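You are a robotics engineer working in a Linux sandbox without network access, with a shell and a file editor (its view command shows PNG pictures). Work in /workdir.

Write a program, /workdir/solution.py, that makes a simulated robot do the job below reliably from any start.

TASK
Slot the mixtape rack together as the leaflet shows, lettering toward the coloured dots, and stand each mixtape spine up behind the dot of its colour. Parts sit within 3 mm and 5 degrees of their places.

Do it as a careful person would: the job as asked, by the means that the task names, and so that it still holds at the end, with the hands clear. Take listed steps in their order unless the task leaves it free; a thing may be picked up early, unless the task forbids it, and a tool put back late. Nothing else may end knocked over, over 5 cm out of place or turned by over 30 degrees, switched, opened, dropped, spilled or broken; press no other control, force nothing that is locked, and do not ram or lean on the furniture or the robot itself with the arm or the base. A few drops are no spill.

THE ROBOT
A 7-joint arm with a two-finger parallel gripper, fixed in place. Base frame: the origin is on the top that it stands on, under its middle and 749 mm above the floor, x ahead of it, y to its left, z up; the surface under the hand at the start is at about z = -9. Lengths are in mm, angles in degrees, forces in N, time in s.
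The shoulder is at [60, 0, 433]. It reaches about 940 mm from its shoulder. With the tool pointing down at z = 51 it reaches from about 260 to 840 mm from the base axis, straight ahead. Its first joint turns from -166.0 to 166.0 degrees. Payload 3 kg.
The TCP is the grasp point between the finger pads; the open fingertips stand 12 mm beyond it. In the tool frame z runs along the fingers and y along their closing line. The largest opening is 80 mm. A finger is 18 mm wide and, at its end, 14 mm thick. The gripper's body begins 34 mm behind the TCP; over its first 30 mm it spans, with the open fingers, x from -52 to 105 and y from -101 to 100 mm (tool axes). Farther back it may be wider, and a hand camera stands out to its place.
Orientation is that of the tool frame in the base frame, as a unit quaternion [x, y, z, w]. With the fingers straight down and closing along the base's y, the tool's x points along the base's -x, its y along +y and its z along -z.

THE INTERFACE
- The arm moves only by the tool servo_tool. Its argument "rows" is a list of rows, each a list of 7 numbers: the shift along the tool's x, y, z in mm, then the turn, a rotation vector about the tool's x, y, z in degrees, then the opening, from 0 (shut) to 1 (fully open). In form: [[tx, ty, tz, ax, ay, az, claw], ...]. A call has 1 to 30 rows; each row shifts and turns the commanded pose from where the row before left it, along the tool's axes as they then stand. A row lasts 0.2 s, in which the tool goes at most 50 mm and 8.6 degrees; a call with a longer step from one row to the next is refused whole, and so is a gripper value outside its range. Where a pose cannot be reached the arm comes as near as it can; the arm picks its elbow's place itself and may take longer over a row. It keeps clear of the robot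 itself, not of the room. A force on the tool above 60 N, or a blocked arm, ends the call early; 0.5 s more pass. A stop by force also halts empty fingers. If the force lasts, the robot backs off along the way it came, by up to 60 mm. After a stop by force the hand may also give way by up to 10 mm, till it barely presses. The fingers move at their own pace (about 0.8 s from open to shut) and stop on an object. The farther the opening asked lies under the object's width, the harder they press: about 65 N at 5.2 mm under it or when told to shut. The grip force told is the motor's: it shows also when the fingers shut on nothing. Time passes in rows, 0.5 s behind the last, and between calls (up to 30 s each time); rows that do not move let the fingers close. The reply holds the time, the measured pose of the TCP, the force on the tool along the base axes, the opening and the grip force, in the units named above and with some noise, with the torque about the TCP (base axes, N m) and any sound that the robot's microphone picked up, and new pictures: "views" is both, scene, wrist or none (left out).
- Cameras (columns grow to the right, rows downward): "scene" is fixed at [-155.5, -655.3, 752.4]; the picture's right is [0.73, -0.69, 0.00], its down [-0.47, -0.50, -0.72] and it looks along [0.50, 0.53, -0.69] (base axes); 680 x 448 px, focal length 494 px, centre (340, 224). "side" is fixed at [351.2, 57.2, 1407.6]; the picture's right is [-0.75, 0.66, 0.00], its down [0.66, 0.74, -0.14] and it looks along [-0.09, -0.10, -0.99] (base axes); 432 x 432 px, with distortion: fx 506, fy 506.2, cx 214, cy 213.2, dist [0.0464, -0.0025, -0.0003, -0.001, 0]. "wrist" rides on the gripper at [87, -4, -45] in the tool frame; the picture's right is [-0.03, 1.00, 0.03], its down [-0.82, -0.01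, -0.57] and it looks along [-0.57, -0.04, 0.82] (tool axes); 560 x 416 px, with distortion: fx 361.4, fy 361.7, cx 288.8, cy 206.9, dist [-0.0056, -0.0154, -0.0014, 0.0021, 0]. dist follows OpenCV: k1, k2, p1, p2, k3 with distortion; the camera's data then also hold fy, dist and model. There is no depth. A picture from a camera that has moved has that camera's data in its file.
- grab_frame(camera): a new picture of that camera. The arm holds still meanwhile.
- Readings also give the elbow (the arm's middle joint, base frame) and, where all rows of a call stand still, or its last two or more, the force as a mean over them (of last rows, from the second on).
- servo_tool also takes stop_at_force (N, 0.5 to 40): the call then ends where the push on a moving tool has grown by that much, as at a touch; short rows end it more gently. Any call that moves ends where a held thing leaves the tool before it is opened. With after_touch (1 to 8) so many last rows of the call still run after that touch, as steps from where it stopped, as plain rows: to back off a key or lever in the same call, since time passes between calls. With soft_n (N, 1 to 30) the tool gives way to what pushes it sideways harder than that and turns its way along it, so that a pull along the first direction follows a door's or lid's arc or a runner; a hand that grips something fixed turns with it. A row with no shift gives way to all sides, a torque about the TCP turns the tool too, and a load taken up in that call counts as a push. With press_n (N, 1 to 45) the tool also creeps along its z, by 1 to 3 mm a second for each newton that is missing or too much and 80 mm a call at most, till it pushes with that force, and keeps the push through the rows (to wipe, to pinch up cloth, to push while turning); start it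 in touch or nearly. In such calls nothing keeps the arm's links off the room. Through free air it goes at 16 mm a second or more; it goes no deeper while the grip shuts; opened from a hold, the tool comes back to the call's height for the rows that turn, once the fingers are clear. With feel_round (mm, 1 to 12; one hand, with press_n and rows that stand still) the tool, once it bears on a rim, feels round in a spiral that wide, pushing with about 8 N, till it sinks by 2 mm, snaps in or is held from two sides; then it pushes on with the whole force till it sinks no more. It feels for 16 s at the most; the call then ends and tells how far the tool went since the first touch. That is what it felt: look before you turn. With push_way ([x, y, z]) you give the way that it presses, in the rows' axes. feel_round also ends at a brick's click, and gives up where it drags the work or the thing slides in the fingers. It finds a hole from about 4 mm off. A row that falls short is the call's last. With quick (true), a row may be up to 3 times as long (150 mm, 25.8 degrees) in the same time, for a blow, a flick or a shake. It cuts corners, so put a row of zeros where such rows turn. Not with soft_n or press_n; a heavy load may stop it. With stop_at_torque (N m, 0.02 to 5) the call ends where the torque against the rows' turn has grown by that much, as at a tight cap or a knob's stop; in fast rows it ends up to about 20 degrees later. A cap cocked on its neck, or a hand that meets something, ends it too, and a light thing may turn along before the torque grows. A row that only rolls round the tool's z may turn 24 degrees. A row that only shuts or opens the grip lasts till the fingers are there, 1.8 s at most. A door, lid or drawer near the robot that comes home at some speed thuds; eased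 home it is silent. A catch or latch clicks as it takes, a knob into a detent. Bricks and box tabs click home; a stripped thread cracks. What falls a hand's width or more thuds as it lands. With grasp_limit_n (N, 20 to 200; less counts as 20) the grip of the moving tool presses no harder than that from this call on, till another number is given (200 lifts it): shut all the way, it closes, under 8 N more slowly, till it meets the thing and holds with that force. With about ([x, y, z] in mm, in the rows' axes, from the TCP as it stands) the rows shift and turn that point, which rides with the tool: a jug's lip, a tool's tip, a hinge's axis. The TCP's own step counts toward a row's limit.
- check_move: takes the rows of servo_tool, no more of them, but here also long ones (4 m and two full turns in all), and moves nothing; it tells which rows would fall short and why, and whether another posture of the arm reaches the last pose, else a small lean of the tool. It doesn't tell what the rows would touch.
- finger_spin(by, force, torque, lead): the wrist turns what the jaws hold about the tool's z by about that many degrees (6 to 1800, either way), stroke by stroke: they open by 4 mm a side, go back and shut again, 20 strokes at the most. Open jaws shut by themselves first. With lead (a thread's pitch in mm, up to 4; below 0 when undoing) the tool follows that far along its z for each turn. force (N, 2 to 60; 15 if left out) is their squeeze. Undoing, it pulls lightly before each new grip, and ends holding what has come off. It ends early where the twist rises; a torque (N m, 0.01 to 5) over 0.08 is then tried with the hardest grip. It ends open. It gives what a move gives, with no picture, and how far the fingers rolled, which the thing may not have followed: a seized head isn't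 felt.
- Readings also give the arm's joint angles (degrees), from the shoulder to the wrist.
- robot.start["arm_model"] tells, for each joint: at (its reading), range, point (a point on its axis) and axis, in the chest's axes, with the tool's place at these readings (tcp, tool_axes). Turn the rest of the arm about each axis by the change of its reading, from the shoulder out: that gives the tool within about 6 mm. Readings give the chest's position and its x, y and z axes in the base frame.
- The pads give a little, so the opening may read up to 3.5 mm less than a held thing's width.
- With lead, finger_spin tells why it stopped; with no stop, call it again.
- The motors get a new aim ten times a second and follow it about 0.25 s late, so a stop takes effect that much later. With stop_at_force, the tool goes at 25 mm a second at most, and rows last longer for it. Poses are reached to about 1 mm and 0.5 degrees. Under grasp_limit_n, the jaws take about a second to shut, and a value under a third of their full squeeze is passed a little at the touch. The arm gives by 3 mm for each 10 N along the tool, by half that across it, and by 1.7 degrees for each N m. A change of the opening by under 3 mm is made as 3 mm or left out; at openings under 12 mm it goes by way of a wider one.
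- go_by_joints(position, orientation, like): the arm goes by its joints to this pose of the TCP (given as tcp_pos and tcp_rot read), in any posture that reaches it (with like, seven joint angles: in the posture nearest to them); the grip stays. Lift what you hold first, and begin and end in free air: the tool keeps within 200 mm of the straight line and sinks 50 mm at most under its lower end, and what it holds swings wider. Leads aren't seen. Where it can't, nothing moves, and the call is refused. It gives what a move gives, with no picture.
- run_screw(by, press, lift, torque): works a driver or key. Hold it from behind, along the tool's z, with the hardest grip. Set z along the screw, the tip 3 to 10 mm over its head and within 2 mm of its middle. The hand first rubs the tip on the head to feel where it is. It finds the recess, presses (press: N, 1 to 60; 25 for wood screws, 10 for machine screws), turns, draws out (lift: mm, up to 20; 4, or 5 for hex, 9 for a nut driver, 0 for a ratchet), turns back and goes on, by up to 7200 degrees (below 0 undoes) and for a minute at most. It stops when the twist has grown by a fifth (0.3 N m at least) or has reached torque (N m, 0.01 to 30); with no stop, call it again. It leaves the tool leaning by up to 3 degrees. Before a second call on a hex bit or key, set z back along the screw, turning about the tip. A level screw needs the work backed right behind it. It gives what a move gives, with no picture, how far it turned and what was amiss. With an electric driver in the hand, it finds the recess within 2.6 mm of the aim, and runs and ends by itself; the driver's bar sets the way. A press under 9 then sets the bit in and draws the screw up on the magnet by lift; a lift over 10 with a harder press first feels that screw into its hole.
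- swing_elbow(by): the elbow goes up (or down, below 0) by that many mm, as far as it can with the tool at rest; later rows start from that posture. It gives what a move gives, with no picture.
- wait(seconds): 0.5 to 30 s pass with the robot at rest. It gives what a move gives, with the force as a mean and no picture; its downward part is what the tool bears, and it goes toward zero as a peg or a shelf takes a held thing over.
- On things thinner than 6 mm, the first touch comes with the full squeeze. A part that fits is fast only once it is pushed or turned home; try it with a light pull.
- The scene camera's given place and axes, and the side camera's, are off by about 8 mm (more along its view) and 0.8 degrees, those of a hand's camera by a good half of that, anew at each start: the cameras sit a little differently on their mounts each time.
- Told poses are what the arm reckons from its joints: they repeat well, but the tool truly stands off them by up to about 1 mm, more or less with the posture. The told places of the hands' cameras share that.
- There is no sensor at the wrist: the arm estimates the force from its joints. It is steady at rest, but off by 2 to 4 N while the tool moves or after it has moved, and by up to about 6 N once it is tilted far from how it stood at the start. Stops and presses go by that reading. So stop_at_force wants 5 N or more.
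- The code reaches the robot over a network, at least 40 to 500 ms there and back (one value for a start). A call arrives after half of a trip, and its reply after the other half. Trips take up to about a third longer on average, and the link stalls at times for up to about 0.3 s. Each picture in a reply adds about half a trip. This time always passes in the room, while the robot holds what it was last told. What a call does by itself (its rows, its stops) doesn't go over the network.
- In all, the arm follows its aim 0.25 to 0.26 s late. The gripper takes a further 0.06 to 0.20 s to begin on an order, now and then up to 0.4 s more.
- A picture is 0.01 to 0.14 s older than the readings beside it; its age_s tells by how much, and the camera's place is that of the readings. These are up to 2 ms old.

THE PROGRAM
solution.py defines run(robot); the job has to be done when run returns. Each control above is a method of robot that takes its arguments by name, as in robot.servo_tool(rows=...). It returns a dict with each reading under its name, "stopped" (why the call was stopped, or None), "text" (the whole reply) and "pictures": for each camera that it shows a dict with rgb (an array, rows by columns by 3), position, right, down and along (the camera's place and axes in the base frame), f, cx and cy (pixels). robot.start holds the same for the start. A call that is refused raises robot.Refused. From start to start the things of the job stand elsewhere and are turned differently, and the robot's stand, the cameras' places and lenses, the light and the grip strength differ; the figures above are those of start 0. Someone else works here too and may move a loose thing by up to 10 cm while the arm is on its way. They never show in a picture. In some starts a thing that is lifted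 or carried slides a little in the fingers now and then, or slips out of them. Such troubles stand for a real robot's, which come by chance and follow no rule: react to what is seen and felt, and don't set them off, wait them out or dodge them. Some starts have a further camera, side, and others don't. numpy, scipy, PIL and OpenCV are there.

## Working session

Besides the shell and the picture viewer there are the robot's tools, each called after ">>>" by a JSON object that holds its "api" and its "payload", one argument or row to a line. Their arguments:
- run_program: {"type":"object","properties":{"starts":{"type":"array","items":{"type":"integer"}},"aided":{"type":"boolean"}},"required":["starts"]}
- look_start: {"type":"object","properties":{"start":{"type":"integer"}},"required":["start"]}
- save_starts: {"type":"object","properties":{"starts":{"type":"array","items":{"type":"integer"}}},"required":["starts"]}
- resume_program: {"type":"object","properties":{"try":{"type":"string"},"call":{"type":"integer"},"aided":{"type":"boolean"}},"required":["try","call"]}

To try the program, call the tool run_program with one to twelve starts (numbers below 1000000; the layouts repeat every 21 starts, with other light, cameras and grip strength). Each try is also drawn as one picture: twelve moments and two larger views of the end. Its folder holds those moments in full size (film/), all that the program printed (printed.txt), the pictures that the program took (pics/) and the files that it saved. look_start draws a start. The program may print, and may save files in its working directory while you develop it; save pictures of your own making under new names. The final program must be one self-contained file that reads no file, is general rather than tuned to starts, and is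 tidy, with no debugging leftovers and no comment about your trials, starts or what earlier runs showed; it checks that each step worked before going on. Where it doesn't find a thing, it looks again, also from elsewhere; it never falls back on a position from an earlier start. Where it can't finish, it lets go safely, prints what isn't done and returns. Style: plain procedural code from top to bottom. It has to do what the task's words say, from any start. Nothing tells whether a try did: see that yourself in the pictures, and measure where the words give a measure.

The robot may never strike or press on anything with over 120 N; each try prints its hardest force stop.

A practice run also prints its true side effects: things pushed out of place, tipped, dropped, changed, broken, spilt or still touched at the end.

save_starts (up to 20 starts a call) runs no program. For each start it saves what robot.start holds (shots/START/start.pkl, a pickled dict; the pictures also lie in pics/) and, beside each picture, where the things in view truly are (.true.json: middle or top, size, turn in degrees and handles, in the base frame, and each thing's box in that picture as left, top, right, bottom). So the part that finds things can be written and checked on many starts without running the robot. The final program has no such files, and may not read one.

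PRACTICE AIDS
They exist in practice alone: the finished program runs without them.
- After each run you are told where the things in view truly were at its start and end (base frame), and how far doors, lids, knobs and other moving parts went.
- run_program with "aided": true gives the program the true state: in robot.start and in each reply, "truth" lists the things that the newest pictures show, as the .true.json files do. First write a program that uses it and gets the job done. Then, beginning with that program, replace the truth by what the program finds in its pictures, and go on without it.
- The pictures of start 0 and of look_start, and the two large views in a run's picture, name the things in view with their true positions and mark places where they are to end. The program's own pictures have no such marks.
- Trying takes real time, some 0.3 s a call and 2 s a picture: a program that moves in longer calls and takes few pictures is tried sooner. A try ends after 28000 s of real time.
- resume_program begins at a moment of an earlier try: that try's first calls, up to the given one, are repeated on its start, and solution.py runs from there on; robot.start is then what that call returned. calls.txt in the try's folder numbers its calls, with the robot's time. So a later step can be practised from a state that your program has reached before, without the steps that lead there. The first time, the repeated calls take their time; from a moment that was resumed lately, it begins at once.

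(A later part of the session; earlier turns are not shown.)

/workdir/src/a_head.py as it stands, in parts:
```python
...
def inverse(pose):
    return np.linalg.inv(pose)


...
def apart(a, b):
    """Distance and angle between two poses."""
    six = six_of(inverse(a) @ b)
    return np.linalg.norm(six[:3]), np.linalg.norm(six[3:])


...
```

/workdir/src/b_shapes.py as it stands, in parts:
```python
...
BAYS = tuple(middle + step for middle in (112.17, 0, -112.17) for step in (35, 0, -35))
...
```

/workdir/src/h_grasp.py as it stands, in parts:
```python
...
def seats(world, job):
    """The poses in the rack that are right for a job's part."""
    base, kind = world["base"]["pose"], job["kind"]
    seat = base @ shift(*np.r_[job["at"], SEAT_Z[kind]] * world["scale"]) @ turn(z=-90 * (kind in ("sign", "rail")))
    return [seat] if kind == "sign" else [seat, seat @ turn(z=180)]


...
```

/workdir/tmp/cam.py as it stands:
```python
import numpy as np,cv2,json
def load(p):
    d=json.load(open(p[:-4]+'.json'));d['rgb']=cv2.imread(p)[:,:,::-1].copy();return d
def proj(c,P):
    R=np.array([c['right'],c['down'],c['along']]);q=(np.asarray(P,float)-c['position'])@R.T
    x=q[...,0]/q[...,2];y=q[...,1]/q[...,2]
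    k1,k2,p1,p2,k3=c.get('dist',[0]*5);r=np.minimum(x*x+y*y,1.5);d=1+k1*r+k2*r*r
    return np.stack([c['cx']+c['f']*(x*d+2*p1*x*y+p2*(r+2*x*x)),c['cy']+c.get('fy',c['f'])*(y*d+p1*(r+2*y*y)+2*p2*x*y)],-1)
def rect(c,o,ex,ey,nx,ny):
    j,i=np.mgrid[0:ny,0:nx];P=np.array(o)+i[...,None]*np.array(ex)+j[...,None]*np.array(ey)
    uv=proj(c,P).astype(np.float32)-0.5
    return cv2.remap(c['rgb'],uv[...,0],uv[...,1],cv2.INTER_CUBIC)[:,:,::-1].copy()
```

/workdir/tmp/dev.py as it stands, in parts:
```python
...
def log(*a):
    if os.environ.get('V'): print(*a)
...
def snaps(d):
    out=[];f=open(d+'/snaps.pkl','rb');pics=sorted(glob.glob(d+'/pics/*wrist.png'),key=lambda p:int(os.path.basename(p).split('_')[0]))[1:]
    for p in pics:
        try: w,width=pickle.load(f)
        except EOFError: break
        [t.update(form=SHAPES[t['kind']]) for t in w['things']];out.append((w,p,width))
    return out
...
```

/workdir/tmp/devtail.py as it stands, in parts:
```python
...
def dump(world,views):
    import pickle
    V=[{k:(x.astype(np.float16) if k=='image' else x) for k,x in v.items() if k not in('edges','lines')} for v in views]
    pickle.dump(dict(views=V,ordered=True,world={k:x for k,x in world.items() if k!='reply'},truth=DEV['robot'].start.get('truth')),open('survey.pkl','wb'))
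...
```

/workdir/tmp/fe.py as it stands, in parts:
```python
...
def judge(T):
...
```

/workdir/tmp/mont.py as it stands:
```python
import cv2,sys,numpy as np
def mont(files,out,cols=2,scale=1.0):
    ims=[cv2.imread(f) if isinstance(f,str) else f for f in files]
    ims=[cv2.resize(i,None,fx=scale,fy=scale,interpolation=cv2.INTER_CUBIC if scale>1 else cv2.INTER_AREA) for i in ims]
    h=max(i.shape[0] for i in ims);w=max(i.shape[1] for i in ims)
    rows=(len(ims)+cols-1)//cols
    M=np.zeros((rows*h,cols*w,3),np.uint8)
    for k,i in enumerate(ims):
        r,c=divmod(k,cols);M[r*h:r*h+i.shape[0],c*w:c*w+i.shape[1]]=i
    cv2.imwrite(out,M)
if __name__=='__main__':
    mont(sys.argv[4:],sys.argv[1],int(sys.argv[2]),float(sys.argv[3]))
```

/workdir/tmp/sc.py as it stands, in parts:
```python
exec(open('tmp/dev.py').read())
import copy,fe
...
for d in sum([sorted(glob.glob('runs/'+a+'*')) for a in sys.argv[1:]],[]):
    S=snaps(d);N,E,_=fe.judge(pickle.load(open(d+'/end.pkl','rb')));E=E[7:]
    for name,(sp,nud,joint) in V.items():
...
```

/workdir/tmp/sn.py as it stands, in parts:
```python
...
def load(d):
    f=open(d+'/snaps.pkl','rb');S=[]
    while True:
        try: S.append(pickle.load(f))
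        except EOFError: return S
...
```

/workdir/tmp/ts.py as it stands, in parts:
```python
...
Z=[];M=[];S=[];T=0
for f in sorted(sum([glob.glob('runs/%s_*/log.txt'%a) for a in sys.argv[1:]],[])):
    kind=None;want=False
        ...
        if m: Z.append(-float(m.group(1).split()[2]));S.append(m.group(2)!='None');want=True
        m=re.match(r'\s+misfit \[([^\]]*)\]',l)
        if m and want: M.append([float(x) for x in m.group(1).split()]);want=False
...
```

```bash
cd /workdir && cat > tmp/gx.py <<'E'
exec(open('tmp/dev.py').read())
import re,fe
rows=[]
for d in sum([sorted(glob.glob('runs/'+a+'*')) for a in sys.argv[1:]],[]):
    if not os.path.exists(d+'/end.pkl'): continue
    T=pickle.load(open(d+'/end.pkl','rb'));J=T and fe.judge(T)
    S=snaps(d);L=open(d+'/log.txt').read().split('\n');n=0;cur=None;R={}
    for l in L:
        if l.startswith(' snap'): n=int(l.split()[1])
        m=re.match(r'\s+(end|pressed \d+) \[([^\]]*)\] (\S+)',l)
        if m and m.group(1)=='end':
            w=S[n-1][0];p=[t for t in w['things'] if t['held']][0];cur=None
            if p['kind']!='tape': continue
            seat=min(seats(w,dict(kind='tape',at=(0,p['bay']))),key=lambda s:apart(s,w['tool']@p['pose'])[1])
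            rel=inverse(w['base']['pose'])@seat@inverse(p['pose'])
            cur=dict(run=d[5:],bay=BAYS.index(p['bay'])+1,rel=rel,z=[],mis=[],tcp=w['tool'][:2,3]);rows.append(cur);R[cur['bay']]=cur
        if m and cur: cur['z'].append(-float(m.group(2).split()[2]))
        m=re.match(r'\s+misfit \[([^\]]*)\]',l)
        if m and cur: cur['mis'].append(float(m.group(1).split()[0]))
        if l.startswith(('take','FINAL')): cur=None
    if J and abs(J[1]).max()<8:
        for b,c in R.items(): c['true']=J[1][6+b]
pickle.dump(rows,open('tmp/gx.pkl','wb'))
E
python3 tmp/gx.py 029 031 033 034 035 037 038 040 048 && python3 - <<'E'
import pickle,numpy as np,collections
R=pickle.load(open('/workdir/tmp/gx.pkl','rb'));G=collections.defaultdict(list)
for r in R:
    rel=r['rel'];cam='sign' if rel[0,0]>0 else 'dots';lean=int(round(np.degrees(np.arcsin(-rel[0,2]))/10)*10)
    r['key']=(cam,lean);G[r['key']].append(r)
for k in sorted(G):
    g=G[k];x=np.array([r['true'][0] for r in g if 'true' in r] or [0]);z=np.array([r['z'][0] for r in g if not r['run'].startswith('048')] or [0])
    print(k,len(g),'x mean %.2f sd %.2f max %.1f'%(x.mean(),x.std(),abs(x).max()),'left med %.1f >2: %d'%(np.median(z),(z>2).sum()))
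for r in R:
    if ('true' in r and abs(r['true'][0])>1.8) or len(r['z'])>2: print(r['run'],r['bay'],r['key'],r['rel'][0,3].round(),r['tcp'].round(),r['z'],r['mis'],r.get('true',np.zeros(0)).round(1))
E
```

```text
('dots', -40) 1 x mean -0.94 sd 0.00 max 0.9 left med 0.7 >2: 0
('dots', -20) 4 x mean -0.65 sd 0.03 max 0.7 left med 0.2 >2: 0
('dots', -10) 10 x mean -0.13 sd 0.47 max 0.9 left med -0.4 >2: 0
('dots', 0) 223 x mean -0.10 sd 0.64 max 3.4 left med -0.2 >2: 4
('dots', 10) 26 x mean 0.37 sd 0.91 max 3.3 left med 0.3 >2: 5
('dots', 20) 3 x mean 0.00 sd 0.00 max 0.0 left med -0.2 >2: 0
('sign', -40) 4 x mean 0.21 sd 0.08 max 0.3 left med 0.6 >2: 1
('sign', -30) 43 x mean -0.34 sd 0.78 max 2.1 left med 0.6 >2: 5
('sign', -20) 29 x mean -0.10 sd 0.59 max 1.2 left med 0.0 >2: 1
('sign', -10) 56 x mean -0.05 sd 0.61 max 1.7 left med -0.2 >2: 1
('sign', 0) 30 x mean 0.22 sd 0.53 max 1.2 left med 0.1 >2: 0
('sign', 10) 171 x mean -0.20 sd 0.73 max 2.0 left med 0.0 >2: 4
('sign', 20) 23 x mean 0.06 sd 0.78 max 2.0 left med 0.1 >2: 1
('sign', 30) 5 x mean 0.00 sd 0.00 max 0.0 left med 14.3 >2: 5
031_start85 2 ('dots', 0) 9.0 [ 292. -205.] [1.6, 1.2, 1.2, 0.9] [-0.8] []
033_start91 4 ('dots', 0) 14.0 [ 303. -191.] [5.4, 1.4, 1.2, 0.9] [0.9] [-1.2  0.7 -0.4]
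034_start102 2 ('sign', 20) 7.0 [306. -67.] [-0.2] [-0.9] [2.  0.  0.6]
034_start116 3 ('dots', 0) -6.0 [ 270. -344.] [1.9, 1.5, 1.5, 1.7] [-1.7, -2.2] []
035_start104 1 ('sign', -30) 0.0 [ 316. -394.] [1.4, 1.4, 1.3, 0.6] [-0.2] []
035_start104 7 ('sign', -30) -20.0 [ 333. -178.] [0.8, 1.0, 0.8, -1.6] [-2.0, -1.6] []
035_start107 2 ('dots', 10) -15.0 [ 252. -134.] [1.5, 1.2, 1.5, 1.4] [-1.1] [ 0.8 -0.  -0. ]
035_start108 1 ('dots', 10) -35.0 [255. -20.] [1.6, 1.1, 1.1, 1.1] [1.3] [ 1.1 -0.1  0.9]
035_start112 2 ('sign', 10) 6.0 [ 308. -113.] [2.2, 1.4, 1.1] [-0.0] [-0.  -0.2 -0.5]
035_start112 5 ('sign', -10) -22.0 [ 265. -214.] [1.2, 1.2, 1.2, 1.1] [0.2] [-1.  -0.   0.5]
035_start113 9 ('dots', 0) -7.0 [ 206. -388.] [-0.8] [0.1] [-3.4  0.3  3.9]
035_start116 5 ('dots', 0) -6.0 [ 260. -417.] [1.5, 1.6, 1.5, 1.4] [-0.5] [ 0.9 -0.1  0.2]
037_start120 5 ('dots', 10) 21.0 [ 285. -149.] [4.8, 4.8, 4.4, 4.6] [] []
037_start120 5 ('dots', 10) 21.0 [ 285. -149.] [4.1, 3.9, 3.5, 3.7] [0.3, 3.4, 1.7] []
037_start121 2 ('sign', -20) -9.0 [380. 454.] [5.4, 5.5, 2.6, 2.3] [-0.1] []
037_start125 1 ('sign', -30) -0.0 [ 314. -392.] [2.2, 2.1, 2.2, 2.1] [-0.9] []
037_start129 5 ('dots', 0) 29.0 [ 332. -156.] [1.2, 1.0, 1.0, 0.9] [0.3] []
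038_start1020 5 ('dots', 10) 13.0 [ 318. -138.] [4.1, 3.7, 3.0, 2.5] [0.3] []
038_start1022 4 ('sign', 10) 8.0 [334.  14.] [0.6] [0.9] [-2.   0.2 -0.1]
048_start138 5 ('dots', 10) 14.0 [ 319. -162.] [3.1, 3.1, 2.0] [0.8] [ 3.3  0.6 -0.1]
048_start140 5 ('dots', 10) 20.0 [351. -20.] [3.5, 3.7, 3.1, 2.3] [0.8] []
048_start146 1 ('sign', -30) -0.0 [ 312. -392.] [3.1, 1.4] [1.2] [-2.1 -0.1  0.3]
```

```bash
cd /workdir && cmp solution.py tmp/final_039.py && echo same && wc -l src/*.py solution.py && ls runs | tail -5 && cat src/e_arm.py
```

```text
same
    59 src/a_head.py
    72 src/b_shapes.py
   235 src/c_fit.py
   248 src/d_find.py
   113 src/e_arm.py
   209 src/f_move.py
   307 src/g_survey.py
   255 src/h_grasp.py
   571 src/i_work.py
  2034 solution.py
  4103 total
048_start144
048_start145
048_start146
048_start147
048_start148
# ---------------------------------------------------------------- the arm and what it must keep clear of

def box(x0, x1, y0, y1, z0, z1):
    low, high = np.array([x0, y0, z0], float), np.array([x1, y1, z1], float)
    return shift(*(low + high) / 2), (high - low) / 2


SHOULDER, UPPER_ARM, FOREARM, WRIST = np.array([(60, 0, 433), (82.5, 0, 316), (-82.5, 0, 384), (-88, 0, 207)])
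JOINT_RANGE = np.array([(-164, 164), (-99, 99), (-164, 164), (30, 174), (-164, 164), (-33, 125), (-209, 119)], float)
STAND = [box(-195, 150, -130, 215, 70, 100), box(-95, 132, -80, 80, 100, 240), box(-190, -135, 145, 200, 100, 1000)]
HAND = [box(-27, 27, -102, 102, -60, -34), box(-32, 32, -102, 102, -105, -60), box(-45, 45, -92, 92, -150, -105),
        box(-53, -25, -19, 19, -95, -51), box(62, 116, -22, 22, -85, -38), box(25, 70, -10, 10, -100, -62)]
# Balls round the links: the link's number, the middle in the link's frame, the radius.
BALLS = np.array([(1, 0, -75, 0, 58), (1, 0, -25, 0, 60), (1, 0, -30, -70, 60), (1, 0, 0, -120, 60),
                  (1, 0, 0, -170, 60), (2, 0, 25, 0, 60), (2, 0, 75, 0, 58), (2, 0, 30, 70, 60),
                  (2, 0, 0, 120, 58), (2, 0, 0, 170, 58), (3, 0, 0, 230, 58), (3, 82, 55, 316, 56),
                  (4, 0, -55, 0, 56), (4, -80, 0, 80, 58), (5, 0, 0, -230, 56), (5, 0, 45, -170, 48),
                  (5, 0, 85, -110, 36), (5, 0, 90, -55, 38), (5, 0, 82, 0, 50), (5, 0, 35, 0, 50),
                  (6, 0, -5, 0, 50), (6, -88, 0, -35, 48), (6, -88, 0, 25, 48)], float)
TRUNK, FAR_LINKS = BALLS[:, 0] <= 2, BALLS[:, 0] >= 5


def about(axis, angles):
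    """Rotation matrices about y (axis 1) or z (axis 2) for angles in radians."""
    angles = np.asarray(angles, float)
    i, j = (axis + 1) % 3, (axis + 2) % 3
    matrix = np.zeros(angles.shape + (3, 3))
    matrix[..., axis, axis] = 1
    matrix[..., i, i] = matrix[..., j, j] = np.cos(angles)
    matrix[..., j, i], matrix[..., i, j] = np.sin(angles), -np.sin(angles)
    return matrix


def arm_at(postures):
    """The tool's poses and the balls' middles for rows of joint angles."""
    angles = np.radians(np.atleast_2d(postures))
    rotation, origin = np.eye(3), np.tile(SHOULDER, (len(angles), 1))
    balls = np.zeros((len(angles), len(BALLS), 3))
    for joint, offset in enumerate((None, None, UPPER_ARM, FOREARM, None, WRIST, None)):
        rotation = rotation @ about(2 - joint % 2, angles[:, joint])
        own = BALLS[:, 0] == joint + 1
        balls[:, own] = origin[:, None] + BALLS[own, 1:4] @ rotation.transpose(0, 2, 1)
        if offset is not None:
            origin = origin + rotation @ offset
    tools = np.tile(np.eye(4), (len(angles), 1, 1))
    tools[:, :3, :3], tools[:, :3, 3] = rotation, origin
    return tools, balls


def postures_for(tool, step=3.0):
    """Rows of joint angles that bring the tool to a pose, one for each `step` of the last joint and each branch."""
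    q7 = np.radians(np.repeat(np.arange(*JOINT_RANGE[6], step), 4))
    wrist_branch, shoulder_branch = np.tile([1, 1, -1, -1], len(q7) // 4), np.tile([1, -1], len(q7) // 2)
    sixth = tool[:3, :3] @ about(2, -q7)
    span = np.einsum("nij,ni->nj", sixth, tool[:3, 3] - sixth @ WRIST - SHOULDER)
    upper, fore = np.linalg.norm(UPPER_ARM), np.linalg.norm(FOREARM)
    with np.errstate(invalid="ignore"):
        q4 = (np.arccos(((span ** 2).sum(1) - upper ** 2 - fore ** 2) / (2 * upper * fore))
              + np.arccos(UPPER_ARM @ FOREARM / upper / fore))
        in_fourth = about(1, -q4) @ UPPER_ARM + FOREARM
        q6 = (wrist_branch * np.arccos(in_fourth[:, 2] / np.hypot(span[:, 0], span[:, 2]))
              - np.arctan2(span[:, 0], span[:, 2]))
        in_fifth = np.einsum("nij,nj->ni", about(1, q6), span)
        q5 = np.arctan2(0, in_fourth[:, 0]) - np.arctan2(in_fifth[:, 1], in_fifth[:, 0])
        third = sixth @ about(1, -q6) @ about(2, -q5) @ about(1, -q4)
        q2 = shoulder_branch * np.arccos(third[:, 2, 2])
        q1 = np.arctan2(shoulder_branch * third[:, 1, 2], shoulder_branch * third[:, 0, 2])
        q3 = np.arctan2(shoulder_branch * third[:, 2, 1], -shoulder_branch * third[:, 2, 0])
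        postures = (np.degrees(np.c_[q1, q2, q3, q4, q5, q6, q7]) - JOINT_RANGE[:, 0]) % 360 + JOINT_RANGE[:, 0]
        return postures[np.all((postures > JOINT_RANGE[:, 0] + 2) & (postures < JOINT_RANGE[:, 1] - 2), 1)]


def stacked(boxes):
    return np.array([pose for pose, _ in boxes]), np.array([half for _, half in boxes])


def box_gap(carriers, carried, boxes):
    """For each carrier pose, the least gap between the boxes that it carries and the fixed boxes."""
    (own, own_half), (fixed, fixed_half) = stacked(carried), stacked(boxes)
    relative = inverse(np.asarray(carriers)[:, None] @ own)[:, :, None] @ fixed
    other = np.swapaxes(relative[..., :3, :3], -1, -2)
    crossed = np.cross(np.eye(3)[:, None], other[..., None, :, :]).reshape(other.shape[:-2] + (9, 3))
    axes = np.concatenate([np.broadcast_to(np.eye(3), other.shape), other, unit(crossed + 1e-6)], -2)
    gaps = (abs(axes @ relative[..., :3, 3:]) - abs(axes) @ own_half[:, None, :, None]
            - abs(axes @ relative[..., :3, :3]) @ fixed_half[:, :, None])
    return gaps.max((3, 4)).min((1, 2))


def ball_gap(middles, radii, boxes):
    poses, halves = stacked(boxes)
    beyond = abs(moved(inverse(poses), middles[:, None])) - halves[:, None]
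    return (np.linalg.norm(np.maximum(beyond, 0), axis=-1) - radii).min((1, 2))


def arm_gap(postures, boxes, carried):
    """For each posture, the least gap of the links to the boxes, the stand, each other and what the tool carries."""
    tools, balls = arm_at(postures)
    radii = BALLS[:, 4]
    between = np.linalg.norm(balls[:, TRUNK, None] - balls[:, None, FAR_LINKS], axis=-1)
    return np.min([ball_gap(balls[:, ~TRUNK], radii[~TRUNK], boxes + STAND),
                   ball_gap(moved(inverse(tools), balls[:, TRUNK]), radii[TRUNK], carried),
                   (between - radii[TRUNK, None] - radii[FAR_LINKS]).min((1, 2))], 0)


def awkwardness(postures):
    """Least with the elbow up and all joints far from their ends."""
    room = np.minimum(postures - JOINT_RANGE[:, 0], JOINT_RANGE[:, 1] - postures)
    q2, q3 = np.radians(postures[:, 1:3]).T
    return (3 * (np.maximum(1 - room / [25, 25, 25, 12, 25, 25, 25], 0) ** 2).sum(1)
            + 2 * (np.sin(q2) * np.sin(q3)) ** 2 + (postures[:, 2] / 110) ** 2 + (postures[:, 4] / 110) ** 2
            + 6 * (abs(postures[:, 4]) > 90))
```

```bash
cd /workdir && cat src/i_work.py
```

```text
# ---------------------------------------------------------------- taking a part and putting it in

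# Heights over its seat at which a part is aimed a last time and at which its way down is corrected.
STAGES = {"divider": (40, 31, 23, 19), "sign": (50, 41, 28, 22), "rail": (50, 41, 28, 22), "tape": (58, 52, 16, 4)}
# Heights over its seat under which a part has entered its joint, and under which it may be let go.
ENTERED = {"divider": 14.2, "sign": 26, "rail": 26, "tape": 9}
SET = {"divider": 5, "sign": 12, "rail": 12, "tape": 3.5}
BOARD_PROBES = [(x, 0) for x in (0, 4, -4, 8, -8, 12, -12)]
PROBES = {"divider": [(0, 0), (0, 0), (1.5, 0), (-1.5, 0), (0, 0.8), (0, -0.8), (3, 0), (-3, 0)],
          "sign": BOARD_PROBES, "rail": BOARD_PROBES, "tape": [(0, 0), (0, 0), (2, 1), (-2, -1), (3, -1), (-3, 1)]}
LENGTHWISE = [shift(x=side * x) for x in (5, 10, 16, 22, 28) for side in (-1, 1)]
AROUND = [shift(x, y) for x in (0, -4, 4) for y in (0, -3, 3, -6, 6)][1:]
LEANS = [turn(x=side * lean) for lean in (5, 10, 15, 22, 30) for side in (-1, 1)]
RIDING_HIGH = [shift(z=3) @ turn(y=pitch) for pitch in (-3, 3)]
SLIDES = [shift(x, 0, z) @ turn(y=pitch) for pitch in (0, -4, 4) for z in range(0, -16, -3) for x in (0, -3, 3, -7, 7)]


def lower(robot, world, poses, force, pace=1.2):
    """Lowers the tool in stages, each making up for the error of the last. Tells whether it got to the end."""
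    for pose in poses:
        world["aim"] = world["tool"]
        if not slide(robot, world, (pose, pace), stop_at_force=force):
            return False
    return True


def over(tool, *heights):
    """Poses over one of the tool. They lie as straight up as can be without a shift along the fingers' closing line."""
    up = unit(np.array([0, 0, 1]) - tool[2, 1] * tool[:3, 1])
    return [shift(*up * height) @ tool for height in heights]


def pressing_poses(world, thing, spot, doubt, stroke):
    """The ways to set the fingertips on a spot with room for a stroke, as (price, tool's pose, posture over it)."""
    stroke = [shift(*part) for part in np.linspace(stroke, 0, int(np.linalg.norm(stroke) // 25) + 1)]
    way = np.array(stroke + [shift(z=height) for height in (25, 50, 75)])
    boxes, choices = surroundings(world, thing), []
    for angle, lean in itertools.product(range(0, 360, 30), (0, -15, 15)):
        tool = raised(spot @ turn(z=angle) @ turn(y=180 + lean) @ shift(z=-12), 8 * np.sin(np.radians(abs(lean))))
        gap = min(box_gap(way @ tool, HAND, boxes + [bounds(world, thing)]).min(),
                  box_gap(way @ tool, fingers(0), boxes).min() + 10)
        cost, postures = posture_chain(world, way @ tool, HAND) if gap > 3 else (np.inf, [])
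        if len(postures) == len(way):
            choices.append((cost + abs(lean) + 20 * max(1 - gap / (10 + doubt), 0), tool, postures[-1]))
    return choices


def hover(robot, world, thing, spot, doubt, stroke=(0, 0, 0)):
    """Brings the fingertips together and over a spot. Returns the tool's pose at the spot."""
    choices = pressing_poses(world, thing, spot, doubt, stroke)
    if not choices:
        raise Trouble("the fingers can't reach the spot to press on")
    _, tool, posture = min(choices, key=lambda choice: choice[0])
    set_opening(robot, world, 1.2)
    travel(robot, world, posture)
    slide(robot, world, (raised(tool, doubt + 4), 5), stop_at_force=12)
    return tool


def press(robot, world, thing, spot, force, doubt):
    """Presses the fingertips on a spot whose height is known to within `doubt`. Returns how much higher it is felt."""
    tool, felt = hover(robot, world, thing, spot, doubt), [np.inf]
    while len(felt) < 6 and not (len(felt) > 1 and abs(felt[-1] - felt[-2]) < 0.7):
        lower(robot, world, [raised(tool, -doubt - 0.4 * force)], force, 1.5)
        if not world["reply"]["stopped"]:
            felt.append(np.inf)
            break
        felt.append(world["tool"][2, 3] - tool[2, 3])
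        slide(robot, world, (raised(tool, felt[-1] + 3), 2))
    log("  felt", np.array(felt))  #dev
    slide(robot, world, (raised(tool, 75), 15))
    if felt[-1] > doubt + 2:
        raise Trouble("the fingers did not meet the spot where it was seen")
    return felt[-1]


def look_at_board(robot, world, board):
    """Measures the sign or the rail from both sides. The sign's frame is set so that its lettering faces -y."""
    views = views_of(robot, world, board["pose"], [(0, 0, 370, bearing, 18) for bearing in (90, -90)])
    if views and not refit(world, views, board, STANDING_SPREAD[board["kind"]], LENGTHWISE):
        raise Trouble("it is not where it was")
    if board["kind"] == "sign":
        front, back = (lettering(world, views, board, side) for side in (-1, 1))
        log("lettering", front, back)  #dev
        if front is None and back is None:
            raise Trouble("neither of its faces can be seen")
        if (front or 0.07) < (back or 0.07):
            board["pose"] = board["pose"] @ turn(z=180)


def holds(world, part):
    return abs(world["reply"]["gripper_width"] - part["move"]["span"] + 1) < 3


def check_hold(world, part):
    if not holds(world, part):
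        raise Trouble("the fingers don't hold it")


def pull_free(robot, world, part):
    """Draws a held part out of its holder. One that is wedged askew would lift the tray, so it is tipped out."""
    tool, length = world["aim"], size_of(world, part["kind"])[0]
    if slide(robot, world, (raised(tool, 6), 1.5), (raised(tool, 18), 3), stop_at_force=9):
        return
    pose = tool @ part["pose"]
    straighten = turn(z=-np.clip((heading(world["kit"]) - heading(pose) + 45) % 90 - 45, -2, 2))
    for end in sorted((-1, 1), key=lambda end: -end * inverse(part["pose"])[0, 3]):
        check_hold(world, part)
        slide(robot, world, (tool, 2), stop_at_force=20)
        corner = pose @ shift(x=end * length / 2)
        for angle in (6.5, 8.5, 11):
            log("  stuck", world["reply"]["force"], world["reply"]["gripper_width"], world["reply"]["stopped"])  #dev
            tipped = raised(corner, -1.5) @ turn(y=end * angle) @ inverse(corner) @ tool
            slide(robot, world, (tipped, 0.8), (tipped @ straighten, 1), stop_at_force=28)
            if world["reply"]["stopped"]:
                break
            if world["reply"]["force"][2] > -9 and slide(robot, world, (raised(world["aim"], 16), 2), stop_at_force=9):
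                return
    raise Trouble("it is stuck in its holder")


def look_closely(robot, world, part):
    """Measures a part from where the hand stands over it."""
    before = part["pose"]
    if part.get("fallen"):
        spread, nudges, least = np.full(6, 0.7), (), 0.7
    elif is_board(part):
        spread, nudges, least = (0.3, 1, 0.5, 0.7, 0.1, 1), (shift(y=1.5), shift(y=-1.5)), 0.57
    else:
        spread, nudges, least = STANDING_SPREAD[part["kind"]], AROUND + LENGTHWISE, 0.7
    if not refit(world, [snap(robot, world)], part, spread, nudges, least) or apart(before, part["pose"])[0] > 7:
        forget(world, part)
        raise Trouble("it is not where it was")


def take(robot, world, part, job, move):
    """Grips a part and lifts it."""
    hold, lean = move["hold"], inverse(part["pose"]) @ move["from"]
    postures = ladder(world, part["kind"], hold, move["from"], move["way"])[1]
    way = move["way"][:len(postures) - 1]
    log("take", part["kind"], six_of(hold), six_of(lean)[3], move["goal"], len(way), round(move["price"], 1))  #dev
    job["failed grips"].append(hold)
    set_opening(robot, world, 44 if move["span"] < 25 else 80)
    travel(robot, world, postures[:5][-1])
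    job["failed grips"].pop()
    look_closely(robot, world, part)
    tool = part["pose"] @ lean @ hold
    set_opening(robot, world, min(move["round"] + finger_room(world, part, tool, move["round"]), 80))
    stages = over(tool, 32, 27, 22, 0)
    world["way back"] = stages[:1] + [step @ tool for step in way[2:5]]
    if slide(robot, world, (raised(way[1] @ stages[0], -20), 5), stop_at_force=8):
        if not lower(robot, world, stages[1:], 8, 1.5 if part.get("fallen") else 4):
            log("  short", world["reply"]["text"][:200].replace("\n", " "))  #dev
            lower(robot, world, [tool], 8, 1.5)
    if apart(tool, world["tool"])[0] > 3.5 or not move["span"] - 4 < set_opening(robot, world, 0) < move["round"] + 2:
        log("  missed", six_of(inverse(tool) @ world["tool"]), world["reply"]["gripper_width"], world["reply"]["force"])  #dev
        job["failed grips"].append(hold)
        raise Trouble("the fingers did not get round it")
    log("  width", world["reply"]["gripper_width"], round(move["span"], 1), world["reply"]["force"])  #dev
    part["move"] = dict(move, way=way, lean=tilt(lean), **{"from": part["pose"] @ lean})
    part.update(held=True, job=None,
                pose=pose_of(six_of(inverse(world["tool"]) @ tool) * [1, 0, 1, 0, 1, 0]) @ inverse(hold))
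    pull_free(robot, world, part)
    slide(robot, world, *[(step @ tool, 5) for step in way[1:]], stop_at_force=10)
    log("  lifted", world["reply"]["force"], world["reply"]["gripper_width"], world["reply"]["stopped"])  #dev
    dev_drop(robot, world, part, job)  #dev
    check_hold(world, part)
    if world["reply"]["stopped"] or world["reply"]["force"][2] < -12:
        raise Trouble("it caught on something")


def look_at_held(robot, world, part):
    """Measures how a part sits in the fingers: as at the last look, or slid from its grip. Returns the picture."""
    check_hold(world, part)
    if is_board(part):
        spread, slips = (0.01, 0.5, 0.6, 0.15, 0.4, 0.15), [shift(y=0.8), shift(y=-0.8)] + SLIDES[::5]
    elif abs(part["pose"][1, 1]) > 0.7 and part["move"]["lean"] > 10:
        rolls = [turn(x=share * part["move"]["lean"]) for share in (-1, 1, -0.5, 0.5)]
        spread, slips = (1.5, 2, 1.5, 3, 1.5, 0.2), rolls + SLIDES
    elif abs(part["pose"][1, 1]) > 0.7:
        spread, slips = (1.5, 0.5, 1.5, 0.2, 1.5, 0.2), SLIDES
    else:
        spread, slips = (1.5, 1.5, 0.5, 0.5, 0.2, 1.5), [UPRIGHT @ slip @ inverse(UPRIGHT) for slip in SLIDES]
    pivot = guess(part["kind"], part["pose"], 0, True)["pivot"]
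    as_gripped = inverse(part["move"]["hold"] @ part["pose"] @ pivot) @ pivot
    view = snap(robot, world)
    refit(world, [view], part, spread, [as_gripped @ slip for slip in slips])
    true_error(world, part)  #dev
    return view


def push_home(robot, world, part, home):
    """Lowers the held part into its seat, gently till it has entered its joint. Returns how far it stays above."""
    kind = part["kind"]
    lower(robot, world, [raised(home, height) for height in STAGES[kind][1:] + (-2,)], 9)
    left = world["tool"][2, 3] - home[2, 3]
    log("  end", six_of(inverse(home) @ world["tool"]), world["reply"]["stopped"], world["reply"]["force"])  #dev
    for force in (20, 30, 40):
        if left > ENTERED[kind] or (left < 1 and (force > 20 or kind == "tape")):
            break
        lower(robot, world, [raised(home, -3 - 0.35 * force)], force, 1)
        left = world["tool"][2, 3] - home[2, 3]
        log("  pressed", force, six_of(inverse(home) @ world["tool"]), world["reply"]["stopped"], world["reply"]["force"])  #dev
    return world["tool"][2, 3] - home[2, 3]


def let_go(robot, world, part, pose):
    part.update(held=False, pose=pose)
    span = part["move"]["span"]
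    set_opening(robot, world, min(span + max(finger_room(world, part, world["tool"], span), 4), 80))
    slide(robot, world, (over(world["aim"], 26)[0], 4), stop_at_force=10)
    slide(robot, world, (raised(world["aim"], 46), 15))


def carry(robot, world, part, job, pose):
    """Takes the held part through free air to over a pose."""
    postures = ladder(world, part["kind"], inverse(part["pose"]), pose, WAY_IN)[1]
    job["failed grips"].append(part["move"]["hold"])
    if len(postures) < 4:
        raise Trouble("this grip doesn't reach its place")
    travel(robot, world, postures[-1])
    job["failed grips"].pop()


def bring_over(robot, world, part, job):
    """Carries the held part over its seat, also if the rack has been moved. Returns the tool's pose at the seat."""
    for _ in range(3):
        carry(robot, world, part, job, seats(world, job)[part["move"]["goal"]])
        find_rack(world, [look_at_held(robot, world, part)])
        home = seats(world, job)[part["move"]["goal"]] @ inverse(part["pose"])
        if np.linalg.norm((home - world["tool"])[:2, 3]) < 10 and apart(home, world["tool"])[1] < 5:
            return home
    raise Trouble("the rack keeps showing in other places")


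def put_in(robot, world, part, job):
    kind, number = part["kind"], part["move"]["goal"]
    for probe in PROBES[kind]:
        home = bring_over(robot, world, part, job)
        top = world["tool"][2, 3] - home[2, 3]
        clear_of_sign = shift(*world["base"]["pose"][:3, 0] * -6 * (kind == "tape")) @ home
        slide(robot, world, (raised(clear_of_sign, top), 3), (raised(clear_of_sign, STAGES[kind][0]), 5),
              stop_at_force=9)
        view = look_at_held(robot, world, part)
        if kind != "tape":
            find_rack(world, [view])
        home = seats(world, job)[number] @ shift(*probe) @ inverse(part["pose"])
        if apart(home, clear_of_sign)[0] < 15 + np.linalg.norm(probe):
            left = push_home(robot, world, part, home)
            check_hold(world, part)
            if left < SET[kind]:
                part.update(job=job, fallen=False, stray=False)
                return let_go(robot, world, part, raised(seats(world, job)[number], max(left, 0)))
        slide(robot, world, (raised(world["aim"], top + home[2, 3] - world["tool"][2, 3]), 5), stop_at_force=15)
    raise Trouble("it does not go in")


def look_at_fallen(robot, world, part):
    """Measures from all sides a part that lies or stands outside the holders."""
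    frame = shift(*bounds(world, part)[0][:3, 3] - [0, 0, 30]) @ turn(z=heading(world["kit"]))
    distance = 220 + size_of(world, part["kind"])[0] / 2.5
    views = views_of(robot, world, frame, [(0, 0, distance, bearing, 28) for bearing in (45, 135, -135, -45)])
    nudges = [pose_of(np.eye(6)[axis] * step) for axis in range(6) for step in (-5, 5)]
    if not (views and refit(world, views, part, FALLEN_SPREAD, nudges, world["good match"] - 0.05)):
        world["phantoms"].append(bounds(world, part)[0])
        forget(world, part)
        raise Trouble("it is not where it was")
    part["colours"] = []
    read_tapes(world, views)


def stand_up(robot, world, part, job):
    """Sets a part down on a flat spot of the tray, upright or a step nearer to that. Tells whether a grip was found."""
    places = standing_places(world, part)
    move = best_move(world, part, all_grips(world, part), places, job["failed grips"]) if places else None
    if move is None:
        return False
    place = places[move["goal"]][1]
    log("stand up", tilt(part["pose"]), "to", six_of(inverse(world["kit"]) @ place))  #dev
    take(robot, world, part, job, move)
    carry(robot, world, part, job, place)
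    look_at_held(robot, world, part)
    tool = place @ inverse(part["pose"])
    if slide(robot, world, (raised(tool, 25), 5), stop_at_force=8):
        lower(robot, world, over(tool, 8, -6), 6, 0.7)
    check_hold(world, part)
    log("  set down", six_of(inverse(tool) @ world["tool"]), world["tool"][2, 3] - tool[2, 3], world["reply"]["stopped"], world["reply"]["force"])  #dev
    if world["tool"][2, 3] - tool[2, 3] > 4.5:
        world["bad spots"].append(bounds(world, dict(part, pose=place)))
        raise Trouble("something is in the way where it was to stand")
    let_go(robot, world, part, place)
    part["fallen"], job["failed grips"] = True, []
    return True


def drag_free(robot, world, part, job):
    """Draws a part by a fingertip so that the hand gets room for a grip, and looks again. Tells whether it could."""
    plan = righting_stroke(world, part, job["failed strokes"]) or freeing_stroke(world, part, job["failed strokes"])
    if plan is None:
        return False
    middle, stroke = plan
    job["failed strokes"].append(stroke)
    along = part["pose"][:3, 0] * size_of(world, part["kind"])[0]
    spots = [shift(*middle + share * along) for share in (0, -0.2, 0.2, -0.3, 0.3, -0.42, 0.42)]
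    spot = next((spot for spot in spots if pressing_poses(world, part, spot, 6, stroke)), None)
    if spot is None:
        return len(job["failed strokes"]) % 4 > 0 and drag_free(robot, world, part, job)
    lower(robot, world, [raised(hover(robot, world, part, spot, 6, stroke), -5)], 6, 0.7)
    tool, force = world["tool"], np.array(world["reply"]["force"])
    count = int(np.linalg.norm(stroke) // 16) + 1
    for _ in range(count):
        world["aim"] = world["tool"]
        slide(robot, world, (shift(*stroke / count) @ world["aim"], 3), press_n=7, push_way=(-tool[2, :3]).tolist())
        if world["reply"]["stopped"] or (force - world["reply"]["force"]) @ unit(stroke) > 9:
            break
    log("  dragged", stroke, (world["tool"] - tool)[:3, 3], world["reply"]["stopped"], world["reply"]["force"])  #dev
    job["failed grips"], world["aim"] = [], world["tool"]
    slide(robot, world, (raised(world["aim"], 75), 10))
    forget(world, part)
    look_round(robot, world, world["tool"][:3, 3], ALL_SIDES, world["good match"])
    true_changes(world)  #dev
    return True


def seat_of(world, part):
    return min(seats(world, part["job"]), key=lambda seat: apart(seat, part["pose"])[1])


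def misfit(world, part):
    """How far the two lower corners of a part in the rack are from their places, along the part's axes."""
    corners = np.array([(-0.5, 0, 0), (0.5, 0, 0)]) * size_of(world, part["kind"])
    return moved(inverse(seat_of(world, part)) @ part["pose"], corners) - corners


def sits_right(world, part):
    off = misfit(world, part)
    return np.linalg.norm(off.mean(0)) < 2.7 and abs(off).max() < 3.5


def seen_in_seat(world, views, part):
    """Measures the rack and a part in it, which may stand high or aslant. Tells whether it is there."""
    length = size_of(world, part["kind"])[0]
    tilts = [shift(z=rise) @ turn(y=side * np.degrees(2 * rise / length)) for rise in (3, 6, 10) for side in (-1, 0, 1)]
    find_rack(world, views)
    part["pose"] = seat_of(world, part)
    seen = refit(world, views, part, SEATED_SPREAD[part["kind"]], tilts)
    log("  misfit", misfit(world, part).ravel())  #dev
    return seen


def settle(robot, world, part):
    """Looks at a part that has been let go in the rack, and presses down an end of it that stands high."""
    length, _, height = size_of(world, part["kind"])
    if not is_board(part) and seen_in_seat(world, [snap(robot, world)], part) and abs(misfit(world, part)).max() < 1.6:
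        return
    for force, tolerated in ((20, 1.6), (30, 2), (36, 2.3), (36, 2.3), (0, np.inf)):
        plan = [(0, part["job"]["at"][1], 320, bearing, 36) for bearing in (-30, 30)]
        views = views_of(robot, world, world["base"]["pose"], plan)
        if not (views and seen_in_seat(world, views, part)):
            forget(world, part)
            raise Trouble("it isn't seen in its place")
        off = misfit(world, part)
        if off[:, 2].max() < tolerated:
            break
        spot = part["pose"] @ shift(0.32 * length * np.clip(off[1, 2] - off[0, 2], -1, 1), 0, height)
        press(robot, world, part, spot, force, 6 + off[:, 2].max())
    if not sits_right(world, part):
        part["sits wrong"] = part["kind"] == "tape"
        raise Trouble("it doesn't sit right")


# ---------------------------------------------------------------- the job

RACK_VIEWS = [(0, 90, 340, -30, 30), (0, 0, 380, 0, 10), (0, -90, 340, 30, 30)]
# Places round the base at which to look for a part that is missing, and where along the tray each kind's holder is.
SEARCH = [(0, 0), (0, 300), (0, -300), (-170, 0), (-150, 400), (-150, -400), (150, -450), (100, 480)]
HOLDER_Y = {"divider": 300, "sign": 0, "rail": 0, "tape": -300}


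def sort_tapes(world):
    """Gives each mixtape that has no bay yet, or was lost and found again, the free bay whose dot is most like it."""
    tapes = parts_of(world, "tape")
    if tapes:
        unlike = ((tints([typical(tape["colours"]) for tape in tapes])[:, None] - world["dots"]) ** 2).sum(2)
        given = [[tape.get("bay") == bay and not tape.get("stray") for bay in BAYS] for tape in tapes]
        for tape, number in zip(tapes, linear_sum_assignment(unlike - 100 * np.array(given))[1]):
            tape["bay"] = BAYS[number]


def in_the_way(world, job):
    """The parts that have fallen on a job's seat or over it."""
    seat = bounds(world, {"kind": job["kind"], "pose": seats(world, job)[0]})
    return [thing for thing in world["things"] if thing.get("fallen") and not thing["held"]
            and box_gap([np.eye(4)] + WAY_IN, [seat], [bounds(world, thing)]).min() < 1]


def part_for(world, job):
    """The part for a job. Of like ones, that which is in or on the job's seat already, else the nearest that stands."""
    seat = seats(world, job)[0]
    if job["kind"] == "tape":
        return next((tape for tape in parts_of(world, "tape") if tape.get("bay") == job["at"][1]), None)
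    free = ([part for part in in_the_way(world, job) if part["kind"] == job["kind"]]
            or [part for part in parts_of(world, job["kind"]) if (part.get("job") or job) is job])
    return min(free, key=lambda part: apart(part["pose"], seat)[0] + 9 * tilt(part["pose"]), default=None)


def search(robot, world, job):
    """Looks in one place after another, and less strictly each time, till the part for a job is known."""
    spots = sorted(SEARCH, key=lambda spot: abs(spot[0]) + abs(spot[1] - HOLDER_Y[job["kind"]]) / 2)
    for step, (x, y) in enumerate(spots + spots[:3]):
        if not missing(world, "tape"):
            sort_tapes(world)
        if part_for(world, job):
            break
        look_round(robot, world, moved(world["kit"], [(x, y, 0)])[0], ALL_SIDES, world["good match"] - 0.012 * step)
    if job["kind"] == "tape":
        sort_tapes(world)
    return part_for(world, job)


def is_in_seat(world, part, job):
    """Whether a part is so near to its seat that at most a push is wanting."""
    offs = [apart(part["pose"] @ turn(z=angle), seats(world, job)[0]) for angle in (0, 180)]
    return any(distance < 18 and angle < (6 if part["kind"] == "tape" else 15) for distance, angle in offs)


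def do_job(robot, world, job):
    """Gets a job's part into its seat. Tells whether that could be begun: the part may be lost or out of reach."""
    forget(world, job.pop("out of reach", None))
    for step in range(8):
        part = search(robot, world, job)
        if not part:
            break
        if is_in_seat(world, part, job) and not part.pop("sits wrong", False):
            part.update(job=job, fallen=False, stray=False)
            settle(robot, world, part)
            return True
        part["job"] = None
        if tilt(part["pose"]) < 5 and any(other is not part for other in in_the_way(world, job)):
            break
        if part.get("fallen"):
            look_at_fallen(robot, world, part)
            if search(robot, world, job) is not part:
                continue
        if is_board(part):
            look_at_board(robot, world, part)
        move = move_to_seat(world, part, job)
        if move:
            take(robot, world, part, job, move)
            put_in(robot, world, part, job)
        elif step > 0 and tilt(part["pose"]) < 5:
            break
        elif len(job["failed grips"]) > 1 and drag_free(robot, world, part, job):
            continue
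        elif not stand_up(robot, world, part, job) and not drag_free(robot, world, part, job):
            break
    job["out of reach"] = part
    print(f"{job['name']}: " + ("no grip brings it to its place" if part else "it isn't seen anywhere"))
    log("TROUBLE", job["name"], "no grip" if part else "not seen")  #dev
    return False


def go_up(robot, world):
    """Takes the hand up from the work, by the way that it came down."""
    legs = [(pose, 4) for pose in world.pop("way back", [])
            if pose[2, 3] > world["tool"][2, 3] and apart(pose, world["tool"])[0] < 110]
    last = legs[-1][0] if legs else world["aim"]
    slide(robot, world, *legs, (raised(last, max(world["floor"] + 230 - last[2, 3], 0)), 5), stop_at_force=12)


def back_off(robot, world):
    """Frees the hand and takes it up. A part that it still holds is put back where it came from."""
    part = next((thing for thing in world["things"] if thing["held"]), None)
    if part and holds(world, part):
        origin, way = part["move"]["from"], part["move"]["way"]
        tools = [step @ origin @ inverse(part["pose"]) for step in way[::-1] + [shift(z=-6)]]
        if np.linalg.norm((tools[-1] - world["tool"])[:2, 3]) > 50:
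            go_up(robot, world)
            postures = ladder(world, part["kind"], inverse(part["pose"]), origin, way)[1]
            if len(postures) < 4:
                raise Trouble("it can't be put back")
            travel(robot, world, postures[-1])
        slide(robot, world, *[(tool, 2) for tool in tools if tool[2, 3] < world["tool"][2, 3]], (tools[-1], 2),
              stop_at_force=8)
        let_go(robot, world, part, origin)
    elif part:
        forget(world, part)
    if world["opening"] == 0 and world["reply"]["gripper_width"] > 1:
        set_opening(robot, world, min(world["reply"]["gripper_width"] + 5, 80))
    go_up(robot, world)


def work_at(robot, world, job):
    """Tries a job till it is done, with a fresh look round after each trouble. Tells whether it is done."""
    for _ in range(8):
        try:
            if "trouble at" in world:
                back_off(robot, world)
                look_round(robot, world, world.pop("trouble at"), ALL_SIDES, world["good match"])
                true_changes(world)  #dev
            return do_job(robot, world, job)
        except (Trouble, robot.Refused) as trouble:
            print(f"{job['name']}: {trouble}")
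            log("TROUBLE", job["name"], trouble, six_of(world["tool"]))  #dev
            dev_trouble()  #dev
            world.setdefault("trouble at", world["tool"][:3, 3])
    return False


def urgency(world, job):
    """How much harder a mixtape is to put in once the other bays are full."""
    tape = part_for(world, job)
    now = tape and move_to_seat(world, tape, job)
    if not now:
        return -np.inf
    others = [guess("tape", seats(world, dict(job, at=(0, bay)))[0], 0) for bay in BAYS if bay != tape["bay"]]
    later = move_to_seat(dict(world, things=world["things"] + others), tape, job)
    return later["price"] - now["price"] if later else np.inf


def jobs_left(world, jobs):
    return [job for job in jobs
            if not any(part.get("job") is job and sits_right(world, part) for part in world["things"])]


def build(robot, world, jobs):
    """Puts the rack together in its order and fills it. Then checks it all, and mends what is amiss."""
    for _ in range(4):
        if not jobs_left(world, jobs):
            break
        for kind in ("divider", "sign", "rail", "tape"):
            left = [job for job in jobs_left(world, jobs) if job["kind"] == kind]
            if kind == "tape":
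                left.sort(key=lambda job: -urgency(world, job))
            if not all([work_at(robot, world, job) for job in left]):
                break
        back_off(robot, world)
        views = views_of(robot, world, world["base"]["pose"], RACK_VIEWS)
        take_stock(world, views, world["good match"])
        read_tapes(world, views)
        world["phantoms"] = []
        log("FINAL", np.array([np.linalg.norm(misfit(world, part).mean(0)) for part in world["things"] if part.get("job")]))  #dev


def run(robot):
    DEV["robot"] = robot  #dev
    places = [("divider", f"divider {number}", (0, y)) for number, y in enumerate(SLOTS[::-1], 1)]
    places += [("sign", "the sign", (NOTCH_X, 0)), ("rail", "the front rail", (-NOTCH_X, 0))]
    places += [("tape", f"the mixtape for dot {number}", (0, y)) for number, y in enumerate(BAYS, 1)]
    jobs = [{"kind": kind, "name": name, "at": at, "failed grips": [], "failed strokes": []}
            for kind, name, at in places]
    mount = inverse(told_tool(robot.start)) @ told_camera(robot.start["pictures"]["wrist"])
    world = {"told_mount": mount, "opening": 80, "bad spots": [], "phantoms": []}
    note(world, robot.start, told_tool(robot.start))
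    for _ in range(3):
        try:
            if "dots" not in world:
                world.update(mount=mount, scale=0.97, things=[], floor=300, headroom=0)
                slide(robot, world, (raised(world["aim"], max(380 - world["aim"][2, 3], 0)), 30))
                survey(robot, world)
            build(robot, world, jobs)
            break
        except (Trouble, robot.Refused) as trouble:
            print(f"Trouble: {trouble}")
            log("TROUBLE", trouble)  #dev
    try:
        back_off(robot, world)
    except (Trouble, robot.Refused) as trouble:
        print(f"The hand could not be taken clear: {trouble}")
    left = [job["name"] for job in jobs_left(world, jobs)]
    print("Not done: " + ", ".join(left) if left else "The rack is built and all mixtapes are in their places.")
```

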